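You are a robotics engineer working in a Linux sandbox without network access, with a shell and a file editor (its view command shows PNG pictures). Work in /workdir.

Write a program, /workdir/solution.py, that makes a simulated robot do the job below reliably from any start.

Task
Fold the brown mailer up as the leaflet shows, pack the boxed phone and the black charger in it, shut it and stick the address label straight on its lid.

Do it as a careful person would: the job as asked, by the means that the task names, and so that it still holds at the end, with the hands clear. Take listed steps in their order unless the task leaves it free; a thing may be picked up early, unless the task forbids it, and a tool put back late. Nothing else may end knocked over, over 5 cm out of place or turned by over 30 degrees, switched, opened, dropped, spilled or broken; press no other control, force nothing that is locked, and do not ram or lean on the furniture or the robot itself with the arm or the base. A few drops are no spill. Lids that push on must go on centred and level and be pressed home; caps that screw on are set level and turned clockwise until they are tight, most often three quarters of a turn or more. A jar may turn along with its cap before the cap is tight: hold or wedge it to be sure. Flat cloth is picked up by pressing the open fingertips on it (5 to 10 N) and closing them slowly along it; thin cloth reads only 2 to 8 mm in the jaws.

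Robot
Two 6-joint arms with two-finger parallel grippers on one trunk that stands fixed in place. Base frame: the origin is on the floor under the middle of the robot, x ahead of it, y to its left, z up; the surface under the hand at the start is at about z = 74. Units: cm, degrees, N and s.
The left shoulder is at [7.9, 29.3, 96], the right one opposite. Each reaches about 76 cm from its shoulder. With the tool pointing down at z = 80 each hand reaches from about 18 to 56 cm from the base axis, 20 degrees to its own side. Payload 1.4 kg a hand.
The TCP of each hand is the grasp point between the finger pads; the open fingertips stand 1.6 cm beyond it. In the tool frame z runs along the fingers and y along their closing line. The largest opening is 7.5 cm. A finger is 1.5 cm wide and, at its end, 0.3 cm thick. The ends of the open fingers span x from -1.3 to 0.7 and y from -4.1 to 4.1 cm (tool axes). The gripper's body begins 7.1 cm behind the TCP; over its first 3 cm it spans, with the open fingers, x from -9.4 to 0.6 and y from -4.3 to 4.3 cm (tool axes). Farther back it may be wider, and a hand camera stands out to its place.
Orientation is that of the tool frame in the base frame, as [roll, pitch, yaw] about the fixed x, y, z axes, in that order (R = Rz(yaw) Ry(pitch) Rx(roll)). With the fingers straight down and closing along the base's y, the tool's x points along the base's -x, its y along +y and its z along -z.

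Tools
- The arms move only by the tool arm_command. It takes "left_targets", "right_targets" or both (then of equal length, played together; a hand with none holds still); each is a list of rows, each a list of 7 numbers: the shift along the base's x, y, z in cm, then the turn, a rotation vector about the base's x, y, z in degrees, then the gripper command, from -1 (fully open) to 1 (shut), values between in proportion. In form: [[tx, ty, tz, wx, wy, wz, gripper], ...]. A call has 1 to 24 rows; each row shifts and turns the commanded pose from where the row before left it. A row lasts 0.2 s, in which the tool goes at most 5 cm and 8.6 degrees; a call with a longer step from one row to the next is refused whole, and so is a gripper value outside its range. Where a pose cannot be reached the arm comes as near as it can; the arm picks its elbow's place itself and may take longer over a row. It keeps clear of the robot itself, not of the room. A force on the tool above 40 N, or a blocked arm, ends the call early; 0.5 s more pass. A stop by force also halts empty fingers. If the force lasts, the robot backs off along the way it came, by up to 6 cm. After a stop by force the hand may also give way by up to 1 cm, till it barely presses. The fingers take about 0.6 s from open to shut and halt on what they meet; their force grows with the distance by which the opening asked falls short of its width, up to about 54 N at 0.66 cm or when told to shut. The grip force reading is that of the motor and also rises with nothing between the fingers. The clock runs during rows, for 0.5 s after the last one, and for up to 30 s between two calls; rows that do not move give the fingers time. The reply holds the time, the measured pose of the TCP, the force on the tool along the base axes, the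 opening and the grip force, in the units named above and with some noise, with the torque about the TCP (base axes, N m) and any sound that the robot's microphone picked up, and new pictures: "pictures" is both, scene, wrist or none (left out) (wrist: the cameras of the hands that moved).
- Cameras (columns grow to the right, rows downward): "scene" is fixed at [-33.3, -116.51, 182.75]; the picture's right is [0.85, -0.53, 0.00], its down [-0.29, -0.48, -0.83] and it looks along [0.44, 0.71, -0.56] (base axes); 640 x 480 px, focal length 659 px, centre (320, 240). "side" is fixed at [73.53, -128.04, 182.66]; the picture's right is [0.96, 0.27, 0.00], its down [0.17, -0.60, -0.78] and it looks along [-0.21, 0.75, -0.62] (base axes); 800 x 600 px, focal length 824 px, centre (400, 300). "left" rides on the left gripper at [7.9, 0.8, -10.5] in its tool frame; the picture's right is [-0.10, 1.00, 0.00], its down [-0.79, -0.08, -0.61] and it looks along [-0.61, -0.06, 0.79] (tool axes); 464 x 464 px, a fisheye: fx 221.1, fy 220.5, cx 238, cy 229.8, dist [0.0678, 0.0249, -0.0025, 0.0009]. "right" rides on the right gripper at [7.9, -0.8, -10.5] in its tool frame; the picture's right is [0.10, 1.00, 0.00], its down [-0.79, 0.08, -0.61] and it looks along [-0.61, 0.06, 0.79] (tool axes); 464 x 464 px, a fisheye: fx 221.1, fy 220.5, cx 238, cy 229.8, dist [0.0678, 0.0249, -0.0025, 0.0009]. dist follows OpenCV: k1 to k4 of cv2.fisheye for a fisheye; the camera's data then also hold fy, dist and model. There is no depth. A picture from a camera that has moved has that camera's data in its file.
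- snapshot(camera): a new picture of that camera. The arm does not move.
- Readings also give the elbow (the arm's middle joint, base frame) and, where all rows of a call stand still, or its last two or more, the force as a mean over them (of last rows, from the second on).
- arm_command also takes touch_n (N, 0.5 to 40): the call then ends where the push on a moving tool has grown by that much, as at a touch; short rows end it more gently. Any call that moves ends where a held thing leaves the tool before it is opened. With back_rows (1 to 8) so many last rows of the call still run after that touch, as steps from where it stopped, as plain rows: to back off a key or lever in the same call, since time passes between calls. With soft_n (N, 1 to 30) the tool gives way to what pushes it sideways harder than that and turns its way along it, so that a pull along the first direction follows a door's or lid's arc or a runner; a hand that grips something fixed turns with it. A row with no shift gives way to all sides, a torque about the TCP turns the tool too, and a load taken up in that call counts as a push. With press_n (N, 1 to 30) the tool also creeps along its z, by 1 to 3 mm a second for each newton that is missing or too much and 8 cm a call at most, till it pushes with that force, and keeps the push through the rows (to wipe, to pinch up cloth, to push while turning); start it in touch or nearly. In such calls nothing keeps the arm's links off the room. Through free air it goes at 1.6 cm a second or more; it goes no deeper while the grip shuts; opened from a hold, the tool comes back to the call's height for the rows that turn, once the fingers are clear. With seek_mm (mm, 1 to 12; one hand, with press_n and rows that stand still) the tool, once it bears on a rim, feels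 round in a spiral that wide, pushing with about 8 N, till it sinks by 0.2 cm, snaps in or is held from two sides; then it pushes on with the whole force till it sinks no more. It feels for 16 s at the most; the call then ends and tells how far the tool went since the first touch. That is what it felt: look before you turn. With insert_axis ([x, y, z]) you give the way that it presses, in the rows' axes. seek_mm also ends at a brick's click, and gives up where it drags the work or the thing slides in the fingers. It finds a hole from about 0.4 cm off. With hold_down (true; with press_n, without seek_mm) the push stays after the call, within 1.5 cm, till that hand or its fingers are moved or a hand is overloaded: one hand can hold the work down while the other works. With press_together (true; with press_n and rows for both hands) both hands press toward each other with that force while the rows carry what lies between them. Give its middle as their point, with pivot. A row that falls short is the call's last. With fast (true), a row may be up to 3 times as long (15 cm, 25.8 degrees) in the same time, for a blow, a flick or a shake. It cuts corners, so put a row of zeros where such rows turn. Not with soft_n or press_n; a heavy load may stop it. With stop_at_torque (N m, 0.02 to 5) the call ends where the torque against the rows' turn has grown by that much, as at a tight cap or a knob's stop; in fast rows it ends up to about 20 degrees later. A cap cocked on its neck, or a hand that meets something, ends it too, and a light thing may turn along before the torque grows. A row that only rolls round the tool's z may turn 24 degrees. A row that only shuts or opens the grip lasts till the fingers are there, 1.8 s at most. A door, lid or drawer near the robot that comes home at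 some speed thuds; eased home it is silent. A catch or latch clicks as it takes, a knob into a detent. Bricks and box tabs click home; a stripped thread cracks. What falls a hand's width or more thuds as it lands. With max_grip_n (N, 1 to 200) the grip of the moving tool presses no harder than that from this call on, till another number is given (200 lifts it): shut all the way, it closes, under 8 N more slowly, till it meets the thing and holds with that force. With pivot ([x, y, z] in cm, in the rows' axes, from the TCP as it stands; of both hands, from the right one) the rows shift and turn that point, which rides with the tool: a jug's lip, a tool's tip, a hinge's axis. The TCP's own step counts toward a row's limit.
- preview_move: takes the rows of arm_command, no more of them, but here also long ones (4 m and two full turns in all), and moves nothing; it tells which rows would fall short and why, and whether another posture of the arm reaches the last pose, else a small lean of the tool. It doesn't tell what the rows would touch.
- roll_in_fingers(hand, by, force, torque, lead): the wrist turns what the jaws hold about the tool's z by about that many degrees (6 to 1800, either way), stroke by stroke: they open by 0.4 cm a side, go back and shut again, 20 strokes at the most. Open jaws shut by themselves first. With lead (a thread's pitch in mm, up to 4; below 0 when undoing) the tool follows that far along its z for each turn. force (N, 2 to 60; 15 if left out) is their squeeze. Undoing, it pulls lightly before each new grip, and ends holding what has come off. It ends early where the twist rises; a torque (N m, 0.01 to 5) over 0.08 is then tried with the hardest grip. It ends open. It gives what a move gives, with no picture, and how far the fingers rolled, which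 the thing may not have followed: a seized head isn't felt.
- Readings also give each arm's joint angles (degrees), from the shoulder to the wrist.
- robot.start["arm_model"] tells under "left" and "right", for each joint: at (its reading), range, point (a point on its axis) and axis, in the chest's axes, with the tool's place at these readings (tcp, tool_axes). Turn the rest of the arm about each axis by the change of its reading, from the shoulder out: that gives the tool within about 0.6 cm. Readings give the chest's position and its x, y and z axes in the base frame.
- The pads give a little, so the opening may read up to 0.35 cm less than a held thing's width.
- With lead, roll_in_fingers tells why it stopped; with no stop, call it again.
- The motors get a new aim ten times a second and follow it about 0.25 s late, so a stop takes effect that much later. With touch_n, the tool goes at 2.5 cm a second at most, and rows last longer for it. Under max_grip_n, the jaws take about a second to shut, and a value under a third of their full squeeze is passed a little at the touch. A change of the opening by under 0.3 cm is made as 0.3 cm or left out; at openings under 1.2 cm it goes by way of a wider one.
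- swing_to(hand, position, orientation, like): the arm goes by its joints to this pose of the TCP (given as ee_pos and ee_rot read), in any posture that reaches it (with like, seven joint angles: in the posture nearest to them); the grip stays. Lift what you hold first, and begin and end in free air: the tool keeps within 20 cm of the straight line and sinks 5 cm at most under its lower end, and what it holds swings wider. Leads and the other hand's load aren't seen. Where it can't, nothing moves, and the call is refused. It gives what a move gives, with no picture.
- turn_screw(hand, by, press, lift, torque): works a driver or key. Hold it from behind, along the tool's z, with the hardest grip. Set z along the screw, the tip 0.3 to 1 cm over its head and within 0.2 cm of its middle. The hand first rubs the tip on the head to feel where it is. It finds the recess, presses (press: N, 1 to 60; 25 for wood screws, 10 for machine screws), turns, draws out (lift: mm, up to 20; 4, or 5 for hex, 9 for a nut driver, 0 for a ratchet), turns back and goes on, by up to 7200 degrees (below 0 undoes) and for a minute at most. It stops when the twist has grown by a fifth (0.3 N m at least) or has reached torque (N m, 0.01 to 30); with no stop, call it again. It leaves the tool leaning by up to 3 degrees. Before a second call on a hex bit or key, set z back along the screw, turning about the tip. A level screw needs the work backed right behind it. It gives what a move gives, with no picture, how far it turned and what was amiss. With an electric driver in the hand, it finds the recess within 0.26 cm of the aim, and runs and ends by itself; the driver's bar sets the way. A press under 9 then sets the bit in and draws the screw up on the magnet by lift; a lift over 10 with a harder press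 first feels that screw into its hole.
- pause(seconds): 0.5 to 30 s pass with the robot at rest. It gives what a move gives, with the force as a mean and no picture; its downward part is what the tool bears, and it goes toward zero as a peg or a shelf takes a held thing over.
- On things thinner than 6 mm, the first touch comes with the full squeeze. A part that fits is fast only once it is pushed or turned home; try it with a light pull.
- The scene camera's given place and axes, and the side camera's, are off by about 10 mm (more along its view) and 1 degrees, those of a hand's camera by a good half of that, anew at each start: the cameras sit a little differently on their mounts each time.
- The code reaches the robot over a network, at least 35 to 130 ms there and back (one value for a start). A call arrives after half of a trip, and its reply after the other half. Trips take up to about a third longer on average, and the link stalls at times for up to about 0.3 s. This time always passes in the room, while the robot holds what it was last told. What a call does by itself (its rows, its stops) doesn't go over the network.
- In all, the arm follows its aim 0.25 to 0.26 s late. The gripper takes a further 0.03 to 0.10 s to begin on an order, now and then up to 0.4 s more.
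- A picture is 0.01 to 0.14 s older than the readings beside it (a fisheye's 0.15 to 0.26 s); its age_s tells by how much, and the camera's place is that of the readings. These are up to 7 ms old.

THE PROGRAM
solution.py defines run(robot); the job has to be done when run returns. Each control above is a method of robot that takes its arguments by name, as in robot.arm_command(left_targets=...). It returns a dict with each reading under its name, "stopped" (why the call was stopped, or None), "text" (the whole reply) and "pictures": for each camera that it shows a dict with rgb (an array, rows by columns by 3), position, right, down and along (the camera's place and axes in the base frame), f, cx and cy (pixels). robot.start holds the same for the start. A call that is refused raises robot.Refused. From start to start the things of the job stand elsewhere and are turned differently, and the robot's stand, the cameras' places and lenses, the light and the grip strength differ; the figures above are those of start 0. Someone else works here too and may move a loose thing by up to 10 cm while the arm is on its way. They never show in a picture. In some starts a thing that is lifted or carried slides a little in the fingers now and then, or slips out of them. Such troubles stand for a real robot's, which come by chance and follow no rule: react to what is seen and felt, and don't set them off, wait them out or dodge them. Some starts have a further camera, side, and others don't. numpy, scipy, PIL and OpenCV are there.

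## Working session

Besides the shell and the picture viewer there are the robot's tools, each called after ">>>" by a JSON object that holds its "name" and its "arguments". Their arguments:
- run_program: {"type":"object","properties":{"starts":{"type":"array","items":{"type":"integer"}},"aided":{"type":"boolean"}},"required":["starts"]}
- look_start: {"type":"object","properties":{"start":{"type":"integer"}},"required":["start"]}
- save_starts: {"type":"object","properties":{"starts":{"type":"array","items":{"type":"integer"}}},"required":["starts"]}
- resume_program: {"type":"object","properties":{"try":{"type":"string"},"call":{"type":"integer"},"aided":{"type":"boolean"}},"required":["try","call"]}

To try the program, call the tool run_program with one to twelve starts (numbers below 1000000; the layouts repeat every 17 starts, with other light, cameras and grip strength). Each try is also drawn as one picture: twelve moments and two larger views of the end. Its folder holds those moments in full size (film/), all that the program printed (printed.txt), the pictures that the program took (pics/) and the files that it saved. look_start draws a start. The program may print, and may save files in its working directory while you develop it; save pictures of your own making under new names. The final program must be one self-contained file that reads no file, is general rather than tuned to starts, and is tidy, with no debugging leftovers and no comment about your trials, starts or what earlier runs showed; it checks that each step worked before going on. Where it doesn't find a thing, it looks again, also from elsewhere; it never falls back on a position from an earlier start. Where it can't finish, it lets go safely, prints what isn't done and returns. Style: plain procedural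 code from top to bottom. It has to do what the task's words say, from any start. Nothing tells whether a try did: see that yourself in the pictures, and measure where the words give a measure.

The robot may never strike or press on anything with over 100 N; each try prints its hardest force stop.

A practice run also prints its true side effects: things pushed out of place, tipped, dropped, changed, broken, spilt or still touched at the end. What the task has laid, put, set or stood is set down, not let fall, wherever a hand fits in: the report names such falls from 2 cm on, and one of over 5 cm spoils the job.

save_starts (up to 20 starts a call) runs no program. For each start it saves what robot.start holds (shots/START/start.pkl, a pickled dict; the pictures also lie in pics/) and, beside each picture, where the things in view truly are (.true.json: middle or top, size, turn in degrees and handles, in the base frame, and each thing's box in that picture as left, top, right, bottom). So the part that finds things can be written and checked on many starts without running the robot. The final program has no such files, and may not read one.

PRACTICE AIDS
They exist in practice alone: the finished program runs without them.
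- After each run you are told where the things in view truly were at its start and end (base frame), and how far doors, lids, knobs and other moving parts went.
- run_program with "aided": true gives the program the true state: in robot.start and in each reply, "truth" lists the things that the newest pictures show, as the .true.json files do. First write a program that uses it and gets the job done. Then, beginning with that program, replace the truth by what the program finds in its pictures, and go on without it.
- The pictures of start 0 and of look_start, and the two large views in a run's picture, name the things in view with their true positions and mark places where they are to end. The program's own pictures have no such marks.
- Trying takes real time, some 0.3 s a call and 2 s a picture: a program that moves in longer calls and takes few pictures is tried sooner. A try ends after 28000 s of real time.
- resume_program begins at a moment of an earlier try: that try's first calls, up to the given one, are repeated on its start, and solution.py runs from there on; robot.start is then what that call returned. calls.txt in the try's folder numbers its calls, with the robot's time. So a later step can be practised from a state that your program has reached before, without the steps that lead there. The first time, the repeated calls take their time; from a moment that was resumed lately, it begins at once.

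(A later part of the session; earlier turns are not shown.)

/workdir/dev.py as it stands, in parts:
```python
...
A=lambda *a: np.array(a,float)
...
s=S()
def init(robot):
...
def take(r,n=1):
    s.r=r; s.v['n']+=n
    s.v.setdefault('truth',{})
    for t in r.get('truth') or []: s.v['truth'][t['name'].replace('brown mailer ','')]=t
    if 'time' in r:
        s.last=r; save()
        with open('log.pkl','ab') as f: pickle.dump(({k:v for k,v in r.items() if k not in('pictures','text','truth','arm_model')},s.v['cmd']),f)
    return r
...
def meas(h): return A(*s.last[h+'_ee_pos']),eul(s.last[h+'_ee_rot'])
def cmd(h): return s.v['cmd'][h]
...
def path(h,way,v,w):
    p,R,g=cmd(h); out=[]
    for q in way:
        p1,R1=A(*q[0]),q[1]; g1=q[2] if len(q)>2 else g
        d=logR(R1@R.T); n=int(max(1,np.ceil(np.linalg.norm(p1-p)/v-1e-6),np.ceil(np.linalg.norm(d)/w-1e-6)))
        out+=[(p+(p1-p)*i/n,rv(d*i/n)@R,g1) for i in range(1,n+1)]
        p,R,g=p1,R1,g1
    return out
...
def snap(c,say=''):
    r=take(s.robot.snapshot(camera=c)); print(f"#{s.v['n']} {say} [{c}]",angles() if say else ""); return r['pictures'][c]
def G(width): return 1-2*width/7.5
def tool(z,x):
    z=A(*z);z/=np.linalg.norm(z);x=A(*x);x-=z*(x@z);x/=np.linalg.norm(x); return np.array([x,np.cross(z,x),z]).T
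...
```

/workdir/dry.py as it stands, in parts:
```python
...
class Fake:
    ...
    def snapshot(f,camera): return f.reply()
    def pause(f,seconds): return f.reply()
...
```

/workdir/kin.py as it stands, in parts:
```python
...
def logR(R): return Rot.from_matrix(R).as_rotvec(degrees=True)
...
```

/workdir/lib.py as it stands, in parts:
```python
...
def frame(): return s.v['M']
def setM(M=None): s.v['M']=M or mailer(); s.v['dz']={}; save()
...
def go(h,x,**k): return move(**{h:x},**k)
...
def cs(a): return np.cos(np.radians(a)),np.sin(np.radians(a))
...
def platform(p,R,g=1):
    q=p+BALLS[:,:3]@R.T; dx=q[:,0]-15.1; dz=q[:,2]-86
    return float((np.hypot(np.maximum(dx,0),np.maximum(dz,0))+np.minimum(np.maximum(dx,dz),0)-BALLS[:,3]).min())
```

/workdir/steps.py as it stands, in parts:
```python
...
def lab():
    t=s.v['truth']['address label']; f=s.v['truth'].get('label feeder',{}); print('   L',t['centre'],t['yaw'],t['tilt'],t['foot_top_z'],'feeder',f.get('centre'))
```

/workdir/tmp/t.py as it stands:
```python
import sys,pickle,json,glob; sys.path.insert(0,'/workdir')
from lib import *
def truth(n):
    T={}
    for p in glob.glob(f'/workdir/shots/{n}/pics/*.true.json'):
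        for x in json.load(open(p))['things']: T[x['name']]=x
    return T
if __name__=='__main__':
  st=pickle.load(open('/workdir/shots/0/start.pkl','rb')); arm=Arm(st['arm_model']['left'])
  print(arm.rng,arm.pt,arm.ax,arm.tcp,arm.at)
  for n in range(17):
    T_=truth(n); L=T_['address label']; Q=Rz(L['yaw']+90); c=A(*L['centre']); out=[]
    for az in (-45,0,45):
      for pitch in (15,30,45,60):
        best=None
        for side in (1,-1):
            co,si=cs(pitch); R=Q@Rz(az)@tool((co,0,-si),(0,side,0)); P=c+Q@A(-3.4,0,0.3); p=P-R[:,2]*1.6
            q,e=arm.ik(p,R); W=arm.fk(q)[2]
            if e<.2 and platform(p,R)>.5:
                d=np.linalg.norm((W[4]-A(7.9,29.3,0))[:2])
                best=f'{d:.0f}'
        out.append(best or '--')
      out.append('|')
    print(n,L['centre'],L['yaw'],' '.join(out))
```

>>> {"name": "resume_program", "arguments": {"try": "066_start0", "call": 326, "aided": true}}

```text
start 0: the program ran to its end; ended at 451 s after 12 calls; force stops 0; side effects: parcel label is still touched; black charger was let fall 2 cm into its place; picture: runs/074_start0/film.png
truly, at the start (base frame, cm): brown mailer middle [36.8, 4.6, 74.1], turned -67.0 degrees; boxed phone middle [41.8, -31.6, 74.8], turned -22.0 degrees; brown mailer inside top [37.1, 4.8, 74.3], turned -67.0 degrees; black charger middle [25.6, -16.5, 75.0], turned -101.0 degrees; address label middle [35.1, 44.9, 81.5], turned -98.0 degrees; brown mailer left outer wall middle [31.7, 16.7, 74.1], turned to -0.0 degrees (shut 90.0, open 0.0); brown mailer right front ear middle [33.5, -9.6, 74.1], turned to -0.0 degrees (shut 90.0, open 0.0); brown mailer left back ear middle [40.0, 18.9, 74.1], turned to 0.0 degrees (shut 90.0,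 open 0.0); brown mailer left wall top middle [30.3, 20.0, 74.1], turned to 0.0 degrees (shut 90.0, open 0.0); brown mailer left inner wall middle [29.0, 23.3, 74.1], turned to 0.0 degrees (shut 90.0, open 0.0); brown mailer left front ear middle [24.3, 12.3, 74.1], turned to -0.0 degrees (shut 90.0, open 0.0); brown mailer back wall middle [44.8, 8.0, 74.1], turned to -0.0 degrees (shut 90.0, open 0.0); brown mailer right outer wall middle [41.8, -7.4, 74.1], turned to -0.0 degrees (shut 90.0, open 0.0); brown mailer right wall top middle [43.2, -10.8, 74.1], turned to 0.0 degrees (shut 90.0, open 0.0); brown mailer left lid wing middle [48.3, 21.5, 74.1], turned to 0.0 degrees (shut 90.0, open 0.0); brown mailer right inner wall middle [44.6, -14.0, 74.1], turned to 0.0 degrees (shut 90.0, open 0.0)
truly, at the end (base frame, cm): address label middle [35.0, 44.8, 82.5], turned -97.0 degrees; label feeder middle [38.3, 44.3, 77.7], turned -97.0 degrees; brown mailer right wall top middle [36.7, -3.7, 80.7], turned to 81.2 degrees (shut 90.0, open 0.0); brown mailer right outer wall middle [36.7, -4.0, 77.4], turned to 89.6 degrees (shut 90.0, open 0.0); brown mailer left wall top middle [38.0, 15.3, 80.7], turned to 81.8 degrees (shut 90.0, open 0.0); brown mailer left outer wall middle [38.0, 15.6, 77.4], turned to 89.6 degrees (shut 90.0, open 0.0); brown mailer left inner wall middle [37.9, 14.9, 77.6], turned to 97.5 degrees (shut 90.0, open 0.0); brown mailer lid middle [37.4, 5.8, 80.4], turned to 91.3 degrees (shut 90.0, open 0.0); brown mailer front wall middle [31.9, 6.2, 77.4], turned to 89.2 degrees (shut 90.0, open 0.0); brown mailer tuck flap middle [32.2, 6.1, 77.3], turned to 88.3 degrees (shut 90.0, open 0.0); brown mailer back wall middle [42.7, 5.5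, 77.4], turned to 91.2 degrees (shut 90.0, open 0.0); key mat middle [41.9, -59.5, 78.7], turned -90.0 degrees; inner frame middle [44.8, -59.5, 78.1], turned -90.0 degrees; front cover middle [44.8, -59.5, 78.2], turned -90.0 degrees; phone body middle [44.8, -59.5, 77.4], turned -90.0 degrees; new display middle [47.8, -59.5, 77.9], turned -90.0 degrees
truly, parts that move: brown mailer left outer wall turns from 90 (shut) to 0 (open) degrees: -0 at the start, -0 to 89.6 on the way, 89.6 at the end; brown mailer right front ear turns from 90 (shut) to 0 (open) degrees: -0 at the start, -0 to -0 on the way, -0 at the end; brown mailer left back ear turns from 90 (shut) to 0 (open) degrees: 0 at the start, 0 to 0 on the way, 0 at the end; brown mailer left wall top turns from 90 (shut) to 0 (open) degrees: 0 at the start, 0 to 81.8 on the way, 81.8 at the end; brown mailer left inner wall turns from 90 (shut) to 0 (open) degrees: 0 at the start, 0 to 97.5 on the way, 97.5 at the end; brown mailer left front ear turns from 90 (shut) to 0 (open) degrees: -0 at the start, -0 to -0 on the way, -0 at the end; brown mailer back wall turns from 90 (shut) to 0 (open) degrees: -0 at the start, -0 to 91.2 on the way, 91.2 at the end; brown mailer right outer wall turns from 90 (shut) to 0 (open) degrees: -0 at the start, -0 to 89.6 on the way, 89.6 at the end
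resumed 443.0 442.8
0 F [ 0. -0. -2.] lag [-0.1 -0.2 -0.1] [35.1, 44.9, 81.7] [81.4, 82.0] [38.7, 44.4, 77.7] 0 4.0 None
pinch F [-5. -0.  1.] lag [-0.4 -0.2 -0.5] [35.3, 44.9, 82.4] [81.4, 83.4] [38.7, 44.4, 77.7] 0 0.03 None
1.2 F [-3.  1. -2.] lag [-0.6 -0.2 -0.9] [35.3, 44.9, 82.4] [81.4, 83.4] [38.7, 44.4, 77.7] 0 0.03 None
1.7 F [ 3.  3. -6.] lag [-0.7 -0.1 -1.3] [35.4, 44.9, 82.4] [81.4, 83.5] [38.7, 44.4, 77.7] 0 0.03 None
2.2 F [  5.   2. -11.] lag [-0.8 -0.1 -1.7] [35.3, 44.9, 82.5] [81.4, 83.5] [38.7, 44.4, 77.7] 0 0.03 None
3 F [  8.   1. -14.] lag [-1.3 -0.2 -2.3] [35.0, 44.8, 82.5] [81.4, 83.6] [38.3, 44.3, 77.7] 0 0.03 None
```

```bash
cd /workdir; cat > tmp/t2.py <<'E'
import sys,pickle; sys.path.insert(0,'/workdir'); sys.path.insert(0,'/workdir/tmp')
from lib import *
from t import truth
st=pickle.load(open('/workdir/shots/0/start.pkl','rb')); arm=Arm(st['arm_model']['left'])
for n in range(17):
    L=truth(n)['address label']; Q=Rz(L['yaw']+90); c=A(*L['centre']); print(n,c[:2],L['yaw']+90,end=': ')
    for pitch in (0,12):
      print(' p',pitch,end=' ')
      for az in range(-90,121,15):
        ok=''
        for side in (1,-1):
            R=Q@Ry(pitch)@Rz(az)@tool((1,0,0),(0,side,0)); P=c+Q@A(-3.3,-3*np.sin(np.radians(az)),0.3); p=P-R[:,2]*1.6
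            for q0 in ([0,40,150,-30,90,side*-90],[60,40,150,-30,40,-90*side],[-40,40,150,-30,140,-90*side]):
                q,e=arm.ik(p,R,q0)
                if e<.2 and platform(p,R)>.5: ok+='LR'[side<0]; break
        if ok: print(f'{az}{ok}',end=' ')
    print()
E
python tmp/t2.py
```

```text
0 [35.1 44.9] -8.0:  p 0 90R 105R  p 12 90R 
1 [57.8 30.5] 38.0:  p 0 -90R 0L 15L  p 12 -90R -75R -15L 0LR 15L 30L 
2 [39.6 27.2] 35.0:  p 0  p 12 0L 15L 30L 
3 [50.4 32.7] 24.0:  p 0  p 12 -75LR -60R 15L 30L 45L 
4 [46.2 37.6] 17.0:  p 0  p 12 -60R -45R 30L 45L 
5 [37.4 39.1] 10.0:  p 0  p 12 45L 60L 75R 
6 [44.1 31.4] 14.0:  p 0  p 12 -60LR 30LR 45L 
7 [35.3 43.9] 35.0:  p 0 45R  p 12 30L 45L 60R 
8 [57. 34.] -34.0:  p 0 -15R 0R 90L  p 12 -15R 0LR 15R 75L 90L 
9 [48.  37.7] -29.0:  p 0  p 12 -30R -15R 0LR 15R 
10 [31.9 34. ] 31.0:  p 0 45R  p 12 45L 
11 [57.2 43.9] 18.0:  p 0 -60R -45R 45L 60LR  p 12 -60LR -45LR -30LR -15R 0LR 15LR 30LR 45LR 60L 
12 [40.1 47.1] -8.0:  p 0  p 12 -30R -15R 
13 [50.2 29.7] 14.0:  p 0  p 12 -75R -60R -45R 15L 30LR 45L 
14 [36.5 49.3] -7.0:  p 0  p 12 
15 [44.2 27. ] 10.0:  p 0  p 12 -75R -60R 15L 30L 45L 
16 [36.1 35.8] -6.0:  p 0  p 12 75L 
```

```bash
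cd /workdir; tail -12 runs/074*/calls.txt | tr '\n' ';'; cat > solution.py <<'E'
import sys; sys.path.insert(0,'/workdir')
from steps import *
def run(robot):
    init(robot); h='left'; c=A(35.1,44.9,81.5); Q=Rz(-8)
    def P(p,dz=0,du=0,w=0,t=(0,0,0)):
        R=rv(Q@A(*t))@Q@Ry(p)@Rz(15)@tool((1,0,0),(0,-1,0)); co,n=cs(p); return c+Q@A(-1.53-1.5*co+du,-2,1.5*n+dz)-R[:,2]*1.6,R,G(w)
    def state(say):
        r=s.last; take(robot.snapshot(camera='side')); t=s.v['truth']['address label']; f=s.v['truth']['label feeder']
        print(say,'F',A(*r[h+'_contact_force']).round(0),A(*r[h+'_torque']).round(1),t['centre'],t['yaw'],t['foot_top_z'],f['centre'],f['tilt'],r[h+'_gripper_width'],r.get('heard'))
        return t['foot_top_z'][1]>85 or t['foot_top_z'][0]>82
    go(h,P(40,1.9,.4),hold=1); state('a')
    take(robot.pause(seconds=15))
    if state('15s'): return
    for t in ((-12,0,0),(-25,0,0),(12,0,0),(25,0,0),(0,0,-15),(0,0,15)):
        go(h,P(40,1.7,.3,t=t),hold=2)
        if state(str(t)): break
E
python dry.py 074 321 2>&1 | tail -3
```

```text
327 444.2 s arm_command;328 444.3 s snapshot;329 446.1 s arm_command;330 446.2 s snapshot;331 447.2 s arm_command;332 447.3 s snapshot;333 448.3 s arm_command;334 448.4 s snapshot;335 449.4 s arm_command;336 449.4 s snapshot;337 450.4 s arm_command;338 450.5 s snapshot;run 15 {'left reach': (3, 3.1, array([-40.,  -3., 175., -58.,  77.,  44.]))}
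dry ok
```

>>> {"name": "resume_program", "arguments": {"try": "074_start0", "call": 330, "aided": true}}

```text
start 0: the program ran to its end; ended at 465 s after 6 calls; force stops 0; side effects: parcel label is still touched; black charger was let fall 2 cm into its place; picture: runs/075_start0/film.png
truly, at the start (base frame, cm): brown mailer middle [36.8, 4.6, 74.1], turned -67.0 degrees; boxed phone middle [41.8, -31.6, 74.8], turned -22.0 degrees; brown mailer inside top [37.1, 4.8, 74.3], turned -67.0 degrees; black charger middle [25.6, -16.5, 75.0], turned -101.0 degrees; address label middle [35.1, 44.9, 81.5], turned -98.0 degrees; brown mailer left outer wall middle [31.7, 16.7, 74.1], turned to -0.0 degrees (shut 90.0, open 0.0); brown mailer right front ear middle [33.5, -9.6, 74.1], turned to -0.0 degrees (shut 90.0, open 0.0); brown mailer left back ear middle [40.0, 18.9, 74.1], turned to 0.0 degrees (shut 90.0, open 0.0); brown mailer left wall top middle [30.3, 20.0, 74.1], turned to 0.0 degrees (shut 90.0, open 0.0); brown mailer left inner wall middle [29.0, 23.3, 74.1], turned to 0.0 degrees (shut 90.0, open 0.0); brown mailer left front ear middle [24.3, 12.3, 74.1], turned to -0.0 degrees (shut 90.0, open 0.0); brown mailer back wall middle [44.8, 8.0, 74.1], turned to -0.0 degrees (shut 90.0, open 0.0); brown mailer right outer wall middle [41.8, -7.4, 74.1], turned to -0.0 degrees (shut 90.0, open 0.0); brown mailer right wall top middle [43.2, -10.8, 74.1], turned to 0.0 degrees (shut 90.0, open 0.0); brown mailer left lid wing middle [48.3, 21.5, 74.1], turned to 0.0 degrees (shut 90.0, open 0.0); brown mailer right inner wall middle [44.6, -14.0, 74.1], turned to 0.0 degrees (shut 90.0, open 0.0)
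truly, at the end (base frame, cm): address label middle [35.1, 44.8, 83.3], turned -95.0 degrees; label feeder middle [38.7, 44.4, 77.7], turned -98.0 degrees; brown mailer right wall top middle [36.7, -3.7, 80.7], turned to 81.2 degrees (shut 90.0, open 0.0); brown mailer right outer wall middle [36.7, -4.0, 77.4], turned to 89.6 degrees (shut 90.0, open 0.0); brown mailer left wall top middle [38.0, 15.3, 80.7], turned to 81.8 degrees (shut 90.0, open 0.0); brown mailer left outer wall middle [38.0, 15.6, 77.4], turned to 89.6 degrees (shut 90.0, open 0.0); brown mailer left inner wall middle [37.9, 14.9, 77.6], turned to 97.5 degrees (shut 90.0, open 0.0); brown mailer lid middle [37.4, 5.8, 80.4], turned to 91.3 degrees (shut 90.0, open 0.0); brown mailer front wall middle [31.9, 6.2, 77.4], turned to 89.2 degrees (shut 90.0, open 0.0); brown mailer tuck flap middle [32.2, 6.1, 77.3], turned to 88.3 degrees (shut 90.0, open 0.0); brown mailer back wall middle [42.7, 5.5, 77.4], turned to 91.2 degrees (shut 90.0, open 0.0); key mat middle [41.9, -59.5, 78.7], turned -90.0 degrees; inner frame middle [44.8, -59.5, 78.1], turned -90.0 degrees; front cover middle [44.8, -59.5, 78.2], turned -90.0 degrees; phone body middle [44.8, -59.5, 77.4], turned -90.0 degrees; new display middle [47.8, -59.5, 77.9], turned -90.0 degrees
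truly, parts that move: brown mailer left outer wall turns from 90 (shut) to 0 (open) degrees: -0 at the start, -0 to 89.6 on the way, 89.6 at the end; brown mailer right front ear turns from 90 (shut) to 0 (open) degrees: -0 at the start, -0 to -0 on the way, -0 at the end; brown mailer left back ear turns from 90 (shut) to 0 (open) degrees: 0 at the start, 0 to 0 on the way, 0 at the end; brown mailer left wall top turns from 90 (shut) to 0 (open) degrees: 0 at the start, 0 to 81.8 on the way, 81.8 at the end; brown mailer left inner wall turns from 90 (shut) to 0 (open) degrees: 0 at the start, 0 to 97.5 on the way, 97.5 at the end; brown mailer left front ear turns from 90 (shut) to 0 (open) degrees: -0 at the start, -0 to -0 on the way, -0 at the end; brown mailer back wall turns from 90 (shut) to 0 (open) degrees: -0 at the start, -0 to 91.2 on the way, 91.2 at the end; brown mailer right outer wall turns from 90 (shut) to 0 (open) degrees: -0 at the start, -0 to 89.6 on the way, 89.6 at the end
resumed 446.2 446.1
a F [ 4.  1. -8.] [-0.1  0.  -0.3] [35.4, 44.9, 82.5] -98.0 [81.4, 83.7] [38.7, 44.4, 77.7] 0 0.03 None
15s F [ 2.  1. -8.] [ 0.1  0.  -0. ] [35.4, 44.9, 82.6] -98.0 [81.4, 83.7] [38.7, 44.4, 77.7] 0 0.03 None
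(-12, 0, 0) F [-0. -2.  0.] [ 0.   0.1 -0. ] [35.1, 44.8, 83.3] -95.0 [80.9, 85.7] [38.7, 44.4, 77.7] 0 0.0 None
```

```bash
cd /workdir
cat > solution.py <<'E'
import sys; sys.path.insert(0,'/workdir')
from steps import *
def run(robot):
    init(robot); h='left'; c=A(35.1,44.9,81.5); Q=Rz(-8)
    def P(p,dz=0,du=0,w=0,t=(0,0,0)):
        R=rv(Q@A(*t))@Q@Ry(p)@Rz(15)@tool((1,0,0),(0,-1,0)); co,n=cs(p); return c+Q@A(-1.53-1.5*co+du,-2,1.5*n+dz)-R[:,2]*1.6,R,G(w)
    def state(say):
        r=s.last; take(robot.snapshot(camera=h)); t=s.v['truth']['address label']; f=s.v['truth']['label feeder']
        print(say,'F',A(*r[h+'_contact_force']).round(0),(meas(h)[0]-cmd(h)[0]).round(1),logR(meas(h)[1]@cmd(h)[1].T).round(0),t['centre'],t['yaw'],t['foot_top_z'],f['centre'],f['tilt'],r[h+'_gripper_width'],r.get('heard'))
        return t['foot_top_z'][1]>84.3 or t['foot_top_z'][0]>82
    for t in (-4,-8,-12,-16,-20,-25):
        go(h,P(38,.8,.1,t=(t,0,0)),hold=1)
        if state(str(t)): break
    go(h,P(38,7,.3),hold=1,v=2); state('up'); snap('side')
E
python dry.py 074 321 2>&1 | tail -3
```

```text
dry ok
```

>>> {"name": "resume_program", "arguments": {"try": "074_start0", "call": 330, "aided": true}}

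```text
start 0: the program ran to its end; ended at 451 s after 9 calls; force stops 0; side effects: parcel label is still touched; black charger was let fall 2 cm into its place; picture: runs/076_start0/film.png
truly, at the start (base frame, cm): brown mailer middle [36.8, 4.6, 74.1], turned -67.0 degrees; boxed phone middle [41.8, -31.6, 74.8], turned -22.0 degrees; brown mailer inside top [37.1, 4.8, 74.3], turned -67.0 degrees; black charger middle [25.6, -16.5, 75.0], turned -101.0 degrees; address label middle [35.1, 44.9, 81.5], turned -98.0 degrees; brown mailer left outer wall middle [31.7, 16.7, 74.1], turned to -0.0 degrees (shut 90.0, open 0.0); brown mailer right front ear middle [33.5, -9.6, 74.1], turned to -0.0 degrees (shut 90.0, open 0.0); brown mailer left back ear middle [40.0, 18.9, 74.1], turned to 0.0 degrees (shut 90.0, open 0.0); brown mailer left wall top middle [30.3, 20.0, 74.1], turned to 0.0 degrees (shut 90.0, open 0.0); brown mailer left inner wall middle [29.0, 23.3, 74.1], turned to 0.0 degrees (shut 90.0, open 0.0); brown mailer left front ear middle [24.3, 12.3, 74.1], turned to -0.0 degrees (shut 90.0, open 0.0); brown mailer back wall middle [44.8, 8.0, 74.1], turned to -0.0 degrees (shut 90.0, open 0.0); brown mailer right outer wall middle [41.8, -7.4, 74.1], turned to -0.0 degrees (shut 90.0, open 0.0); brown mailer right wall top middle [43.2, -10.8, 74.1], turned to 0.0 degrees (shut 90.0, open 0.0); brown mailer left lid wing middle [48.3, 21.5, 74.1], turned to 0.0 degrees (shut 90.0, open 0.0); brown mailer right inner wall middle [44.6, -14.0, 74.1], turned to 0.0 degrees (shut 90.0, open 0.0)
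truly, at the end (base frame, cm): address label middle [36.0, 45.1, 89.0], turned -95.0 degrees; label feeder middle [38.7, 44.4, 77.7], turned -98.0 degrees; brown mailer right wall top middle [36.7, -3.7, 80.7], turned to 81.2 degrees (shut 90.0, open 0.0); brown mailer right outer wall middle [36.7, -4.0, 77.4], turned to 89.6 degrees (shut 90.0, open 0.0); brown mailer left wall top middle [38.0, 15.3, 80.7], turned to 81.8 degrees (shut 90.0, open 0.0); brown mailer left outer wall middle [38.0, 15.6, 77.4], turned to 89.6 degrees (shut 90.0, open 0.0); brown mailer left inner wall middle [37.9, 14.9, 77.6], turned to 97.5 degrees (shut 90.0, open 0.0); brown mailer lid middle [37.4, 5.8, 80.4], turned to 91.3 degrees (shut 90.0, open 0.0); brown mailer front wall middle [31.9, 6.2, 77.4], turned to 89.2 degrees (shut 90.0, open 0.0); brown mailer tuck flap middle [32.2, 6.1, 77.3], turned to 88.3 degrees (shut 90.0, open 0.0); brown mailer back wall middle [42.7, 5.5, 77.4], turned to 91.2 degrees (shut 90.0, open 0.0); key mat middle [41.9, -59.5, 78.7], turned -90.0 degrees; inner frame middle [44.8, -59.5, 78.1], turned -90.0 degrees; front cover middle [44.8, -59.5, 78.2], turned -90.0 degrees; phone body middle [44.8, -59.5, 77.4], turned -90.0 degrees; new display middle [47.8, -59.5, 77.9], turned -90.0 degrees
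truly, parts that move: brown mailer left outer wall turns from 90 (shut) to 0 (open) degrees: -0 at the start, -0 to 89.6 on the way, 89.6 at the end; brown mailer right front ear turns from 90 (shut) to 0 (open) degrees: -0 at the start, -0 to -0 on the way, -0 at the end; brown mailer left back ear turns from 90 (shut) to 0 (open) degrees: 0 at the start, 0 to 0 on the way, 0 at the end; brown mailer left wall top turns from 90 (shut) to 0 (open) degrees: 0 at the start, 0 to 81.8 on the way, 81.8 at the end; brown mailer left inner wall turns from 90 (shut) to 0 (open) degrees: 0 at the start, 0 to 97.5 on the way, 97.5 at the end; brown mailer left front ear turns from 90 (shut) to 0 (open) degrees: -0 at the start, -0 to -0 on the way, -0 at the end; brown mailer back wall turns from 90 (shut) to 0 (open) degrees: -0 at the start, -0 to 91.2 on the way, 91.2 at the end; brown mailer right outer wall turns from 90 (shut) to 0 (open) degrees: -0 at the start, -0 to 89.6 on the way, 89.6 at the end
resumed 446.2 446.1
-4 F [-6. -1.  1.] [-0.5 -0.2 -0.5] [0. 1. 0.] [35.4, 44.9, 82.5] -98.0 [81.4, 83.5] [38.7, 44.4, 77.7] 0 0.03 None
-8 F [-2. -3.  2.] [-0.4 -0.1 -0.3] [1. 1. 0.] [35.5, 45.1, 82.6] -96.0 [81.3, 83.9] [38.7, 44.4, 77.7] 0 0.03 None
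-12 F [ 0. -1.  0.] [ 0. -0. -0.] [1. 0. 0.] [35.9, 44.9, 82.9] -96.0 [81.5, 84.4] [38.7, 44.4, 77.7] 0 0.03 None
up F [ 0.  0. -2.] [ 0.  -0.2 -0.2] [-1.  0.  0.] [36.0, 45.1, 89.0] -95.0 [87.8, 90.3] [38.7, 44.4, 77.7] 0 0.03 None
#327  [side]
```

```bash
cd /workdir; tail -2 runs/076*/calls.txt; cat > solution.py <<'E'
import sys; sys.path.insert(0,'/workdir')
from steps import *
def run(robot):
    init(robot); h='left'; setM(); o,Q=frame(); Q=Q@Rz(-30)
    snap('side'); lab()
    for i in range(3): take(robot.pause(seconds=.5+i*i)); snap(h); lab()
    def P(p,dz=0,du=0,dv=0,w=0):
        R=Q@Ry(p)@Rz(15)@tool((1,0,0),(0,-1,0)); return o+Q@A(-3.2+du,-2+dv,6.8+dz)-R[:,2]*1.6,R,G(w)
    go(h,[P(35,10,5,25),P(35,7)],v=3,hold=1); snap(h); lab()
    for dz in (5,4,3,2,1.2,.7):
        go(h,P(35,dz),v=1,hold=1); snap(h); lab()
    go(h,P(35,.7,w=3),v=1,hold=3); snap(h); lab()
    go(h,P(35,.7,-3,w=3),v=.5,hold=1,say='back'); snap(h); lab()
    go(h,P(35,6,-3,w=3),v=2,hold=1); snap(h); lab(); snap('side','end')
E
python dry.py 076 327 2>&1 | tail -3
```

```text
338 451.1 s snapshot
339 451.2 s snapshot
run 13 {'left body': (6, 0.3)}
dry ok
```

```bash
cd /workdir; ls; cat solution.py; cat dev.py; cat lib.py
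```

```text
__pycache__
dev.py
dry.py
kin.py
lib.py
pics
resume_from
runs
shots
solution.py
start0
steps.py
tmp
import sys; sys.path.insert(0,'/workdir')
from steps import *
def run(robot):
    init(robot); h='left'; setM(); o,Q=frame(); Q=Q@Rz(-30)
    snap('side'); lab()
    for i in range(3): take(robot.pause(seconds=.5+i*i)); snap(h); lab()
    def P(p,dz=0,du=0,dv=0,w=0):
        R=Q@Ry(p)@Rz(15)@tool((1,0,0),(0,-1,0)); return o+Q@A(-3.2+du,-2+dv,6.8+dz)-R[:,2]*1.6,R,G(w)
    go(h,[P(35,10,5,25),P(35,7)],v=3,hold=1); snap(h); lab()
    for dz in (5,4,3,2,1.2,.7):
        go(h,P(35,dz),v=1,hold=1); snap(h); lab()
    go(h,P(35,.7,w=3),v=1,hold=3); snap(h); lab()
    go(h,P(35,.7,-3,w=3),v=.5,hold=1,say='back'); snap(h); lab()
    go(h,P(35,6,-3,w=3),v=2,hold=1); snap(h); lab(); snap('side','end')
import sys,os,pickle,glob,re
sys.path.insert(0,'/workdir')
from kin import *
np.set_printoptions(precision=2,suppress=True,linewidth=200)
A=lambda *a: np.array(a,float)
H=('left','right')
class S: pass
s=S()
def init(robot):
    s.robot=robot; s.r=robot.start; s.log={}; s.truth={}
    t=robot.start['time']
    if t>0:
        src=open('/workdir/resume_from').read().strip()
        s.log=pickle.load(open(glob.glob(f'/workdir/runs/{src}*/state.pkl')[0],'rb'))
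        k=min(s.log,key=lambda x:abs(x-t)); s.v=pickle.loads(s.log[k]); s.log={a:b for a,b in s.log.items() if a<=k}
        print('resumed',t,k)
    else:
        st=robot.start
        s.v={'cmd':{h:[A(*st[h+'_ee_pos']),eul(st[h+'_ee_rot']),-1.] for h in H},'model':st['arm_model'],'n':0}
    s.arm={h:Arm(s.v['model'][h]) for h in H}
    take(robot.start,0)
def take(r,n=1):
    s.r=r; s.v['n']+=n
    s.v.setdefault('truth',{})
    for t in r.get('truth') or []: s.v['truth'][t['name'].replace('brown mailer ','')]=t
    if 'time' in r:
        s.last=r; save()
        with open('log.pkl','ab') as f: pickle.dump(({k:v for k,v in r.items() if k not in('pictures','text','truth','arm_model')},s.v['cmd']),f)
    return r
def save():
    s.log[s.last['time']]=pickle.dumps(s.v); pickle.dump(s.log,open('state.pkl','wb'))
def meas(h): return A(*s.last[h+'_ee_pos']),eul(s.last[h+'_ee_rot'])
def cmd(h): return s.v['cmd'][h]
def mailer():
    t=s.v['truth']['brown mailer']; Q=Rz(t['yaw']+90); return A(*t['centre'][:2],74.0)+Q[:,0]*5.42*(np.cos(np.radians(t['tilt']))-1),Q
def angles():
    ab=lambda n:''.join(w[0] for w in n.replace('brown mailer ','').split())
    out={}
    for t in s.r.get('truth') or []:
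        if 'now' in t: out[ab(t['name'])]=round(t['now'])
        elif t['name']=='brown mailer': out['M']=(*t['centre'],t['yaw'],t['tilt'])
    return ' '.join(f'{k}={v}' for k,v in sorted(out.items()))
def path(h,way,v,w):
    p,R,g=cmd(h); out=[]
    for q in way:
        p1,R1=A(*q[0]),q[1]; g1=q[2] if len(q)>2 else g
        d=logR(R1@R.T); n=int(max(1,np.ceil(np.linalg.norm(p1-p)/v-1e-6),np.ceil(np.linalg.norm(d)/w-1e-6)))
        out+=[(p+(p1-p)*i/n,rv(d*i/n)@R,g1) for i in range(1,n+1)]
        p,R,g=p1,R1,g1
    return out
def move(left=None,right=None,v=3.,w=7.,hold=0,say=None,**k):
    P={h:path(h,x if isinstance(x,list) else [x],v,w) for h,x in (('left',left),('right',right)) if x is not None}
    n=max(len(x) for x in P.values())+hold
    for h in P: P[h]+= [P[h][-1]]*(n-len(P[h]))
    pic=k.pop('pictures',None)
    for i in range(0,n,24):
        a={}
        for h in P:
            p,R,g=cmd(h); rows=[]
            for p1,R1,g1 in P[h][i:i+24]:
                rows.append([*map(float,p1-p),*map(float,logR(R1@R.T)),float(g1)]); p,R,g=p1,R1,g1
            a[h+'_targets']=rows; s.v['cmd'][h]=[p,R,g]
        if pic and i+24>=n: a['pictures']=pic
        r=take(s.robot.arm_command(**a,**k))
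        odd={x:r[x] for x in r if not re.match(r'(left|right)_(ee_|contact_f|torque|gripper_w|grip_f|joint a|elbow|mean f)|(left|right) joints allow|stops so|time|chest|stopped|text|pictures|truth|heard',x)}
        if r.get('heard'): print('HEARD',r['heard'])
        for x in odd: print('ODD',x[:24],str(odd[x])[:110], x[24:200])
        if any('out of reach' in x for x in odd): raise RuntimeError('short')
        if r['stopped']:
            print('STOP',r['stopped'])
            for h in P: s.v['cmd'][h][:2]=meas(h)
            save()
            if 'blocked' in r['stopped']: raise RuntimeError('blocked')
            break
    if say is not None:
        for h in P: report(h,say)
    return r
def report(h,say=''):
    r=s.last; p,R=meas(h)
    print(f"#{s.v['n']} {say} {h[0]} lag",p-cmd(h)[0],logR(R@cmd(h)[1].T).round(0),'F',A(*r[h+'_contact_force']).round(0),'w',r[h+'_gripper_width'],r.get('sound',''))
def grip(h,g,n=3,**k):
    p,R,_=cmd(h); return move(**{h:(p,R,g)},hold=n-1,**k)
def snap(c,say=''):
    r=take(s.robot.snapshot(camera=c)); print(f"#{s.v['n']} {say} [{c}]",angles() if say else ""); return r['pictures'][c]
def G(width): return 1-2*width/7.5
def tool(z,x):
    z=A(*z);z/=np.linalg.norm(z);x=A(*x);x-=z*(x@z);x/=np.linalg.norm(x); return np.array([x,np.cross(z,x),z]).T
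def at(P,R,pt=(0,0,1.6)): return A(*P)-R@A(*pt)
from dev import *
SG={'left':1,'right':-1}; OT={'left':'right','right':'left'}
UP=A(0,0,1); K=A(70,70,80,13,11,11)
def frame(): return s.v['M']
def setM(M=None): s.v['M']=M or mailer(); s.v['dz']={}; save()
def look(say='',cam='side'):
    snap(cam,say); setM()
def qof(h): return np.array(s.last[h+'_joint angles'])[[0,1,3,4,5,6]]
def T(h,P,z,x=(-1,0,0),w=0,f=None,F=None,m=None):
    """fingertip point P (mailer frame, left-hand form), tool direction z, camera side x, opening w, finger toward f, force F"""
    o,Q=frame(); Q=Q*A(1,SG[h] if m is None else m,1)
    R=tool(Q@A(*z),Q@A(*x)); y=0
    if f is not None: y=np.sign(R[:,1]@(Q@A(*f)))*w/2
    r=R@A(0,y,1.6); p=o+Q@A(*P)-r+UP*s.v.setdefault('dz',{}).get(h,0)
    q,e=s.arm[h].ik(p,R,qof(h))
    if e>.2: print('!! unreachable',h,A(*P),round(e,1),q.round(0))
    if F is not None:
        F=Q@A(*F); J=s.arm[h].jac(q); d=J@((J.T@np.r_[F,np.cross(r,F)])/100/K)
        p=p+d[:3]; R=rv(np.degrees(d[3:]))@R
    return p,R,G(w)
def Z(fwd=0,inw=0):
    return np.tan(np.radians(fwd)),-np.tan(np.radians(inw)),-1
def go(h,x,**k): return move(**{h:x},**k)
def up(h,d=6,**k):
    p,R=meas(h); return go(h,(p+UP*d,R,cmd(h)[2]),v=4,**k)
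def hover(t,d): return (t[0]+UP*d,)+tuple(t[1:])
def tip(h,f=None,m=None):
    p,R=meas(h); o,Q=frame(); Q=Q*A(1,SG[h] if m is None else m,1); y=0
    if f is not None: y=np.sign(R[:,1]@(Q@A(*f)))*s.last[h+'_gripper_width']/2
    return Q.T@(p+R@A(0,y,1.6)-o-UP*s.v.setdefault('dz',{}).get(h,0))
def cs(a): return np.cos(np.radians(a)),np.sin(np.radians(a))
def drag(goal):
    look('drag'); o,Q=frame(); y0=logR(Q)[2]; P=(-1,13,0.3); z=Z(12,0)
    move(**{h:hover(T(h,P,z),3) for h in H},v=5,w=8,hold=1)
    move(**{h:T(h,P,z,F=(0,0,-6)) for h in H},v=1,hold=1)
    way={h:[] for h in H}
    for k in np.linspace(0,1,5)[1:]:
        setM((o+(goal-o)*k,Rz(y0*(1-k))))
        for h in H: way[h].append(T(h,P,z,F=(0,0,-6)))
    move(**way,v=2,hold=1)
    for it in range(3):
        e={h:(T(h,P,z)[0]-meas(h)[0])*A(1,1,0) for h in H}; print(e)
        if max(np.linalg.norm(x) for x in e.values())<.4: break
        move(**{h:(cmd(h)[0]+e[h],)+tuple(cmd(h)[1:]) for h in H},v=1,hold=1)
    move(**{h:[T(h,P,z,F=(0,0,-6)),hover(T(h,P,z),4)] for h in H},v=2)
    look('after')
def land(h,t,above=3):
    go(h,hover(t,above),v=5,w=8,hold=1); free=None
    for d in (.9,.4,-.1,-.5,-.9,-1.3,-1.7):
        go(h,hover(t,d),v=.8); lag=meas(h)[0][2]-cmd(h)[0][2]
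        if free is None: free=min(lag,.6)
        if lag>free+.3: break
    e=meas(h)[0]-t[0]; s.v['dz'][h]=s.v['dz'].get(h,0)+e[2]; save()
    print(f"#{s.v['n']} land",h[0],'d',d,'free',round(free,2),'err',e,'F',s.last[h+'_contact_force'])
def hold(h,P,z,N=12,x=(-1,0,0),m=None):
    land(h,T(h,P,z,x,m=m)); go(h,T(h,P,z,x,F=(0,0,-N),m=m),v=1,hold=1,say='hold')
O=(0,1,0); I=(0,-1,0); FR=(-1,0,0); BK=(1,0,0)
def park(*hs):
    way={}
    for h in hs or H:
        p,R=meas(h); t=T(h,(-2,20,16),Z(10,15),w=7.5)
        way[h]=[(A(p[0],p[1],max(p[2],88)),R,cmd(h)[2]),t]
    move(**way,v=5,w=8.5)
def preview(**way):
    n=max(map(len,way.values())); a={}
    for h in way:
        p,R,g=cmd(h); rows=[]
        for p1,R1,g1 in way[h]+[way[h][-1]]*(n-len(way[h])):
            rows.append([*map(float,p1-p),*map(float,logR(R1@R.T)),float(g1)]); p,R=p1,R1
        a[h+'_targets']=rows
    r=s.robot.preview_move(**a); s.v['n']+=1
    m=re.findall(r'row (\d+): ([^;]*);',r['text'])
    return (int(m[0][0]),m[0][1][-16:]) if m else None
def track(h,way,gain=.7,cap=3.,say=None,v=1.2,**k):
    """way: list of dicts for T; one call each, with the lag fed back"""
    dp=np.zeros(3); dw=np.zeros(3)
    for a in way:
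        p,R,g=T(h,**a); go(h,(p+dp,rv(dw)@R,g),v=v,**k)
        p0,R0,_=T(h,**{**a,'F':None}); pm,Rm=meas(h)
        if say: print(f"#{s.v['n']} {say}",A(*a['P']),'tip',tip(h,a.get('f')),'dp',dp.round(1),'F',A(*s.last[h+'_contact_force']).round(0),'other',tip(OT[h],m=SG[h]),s.last.get('sound',''))
        dp+=gain*(p0-pm); dw+=gain*logR(R0@Rm.T)
        dp*=min(1,cap/np.linalg.norm(dp)); dw*=min(1,3*cap/np.linalg.norm(dw))

BALLS=np.array([[x,y*k,z,r] for x,y,z,r in [[0,0,-.7,1.4],[9.3,0,-12.2,2.1],[-7.8,2.6,-8.2,3],[-.8,2.2,-7.1,2.9],[-3.3,0,-13.3,3.8],[-3.1,0,-18,3.5],[-8.1,0,-12.1,2.7]] for k in (1,-1)])
def platform(p,R,g=1):
    q=p+BALLS[:,:3]@R.T; dx=q[:,0]-15.1; dz=q[:,2]-86
    return float((np.hypot(np.maximum(dx,0),np.maximum(dz,0))+np.minimum(np.maximum(dx,dz),0)-BALLS[:,3]).min())
```

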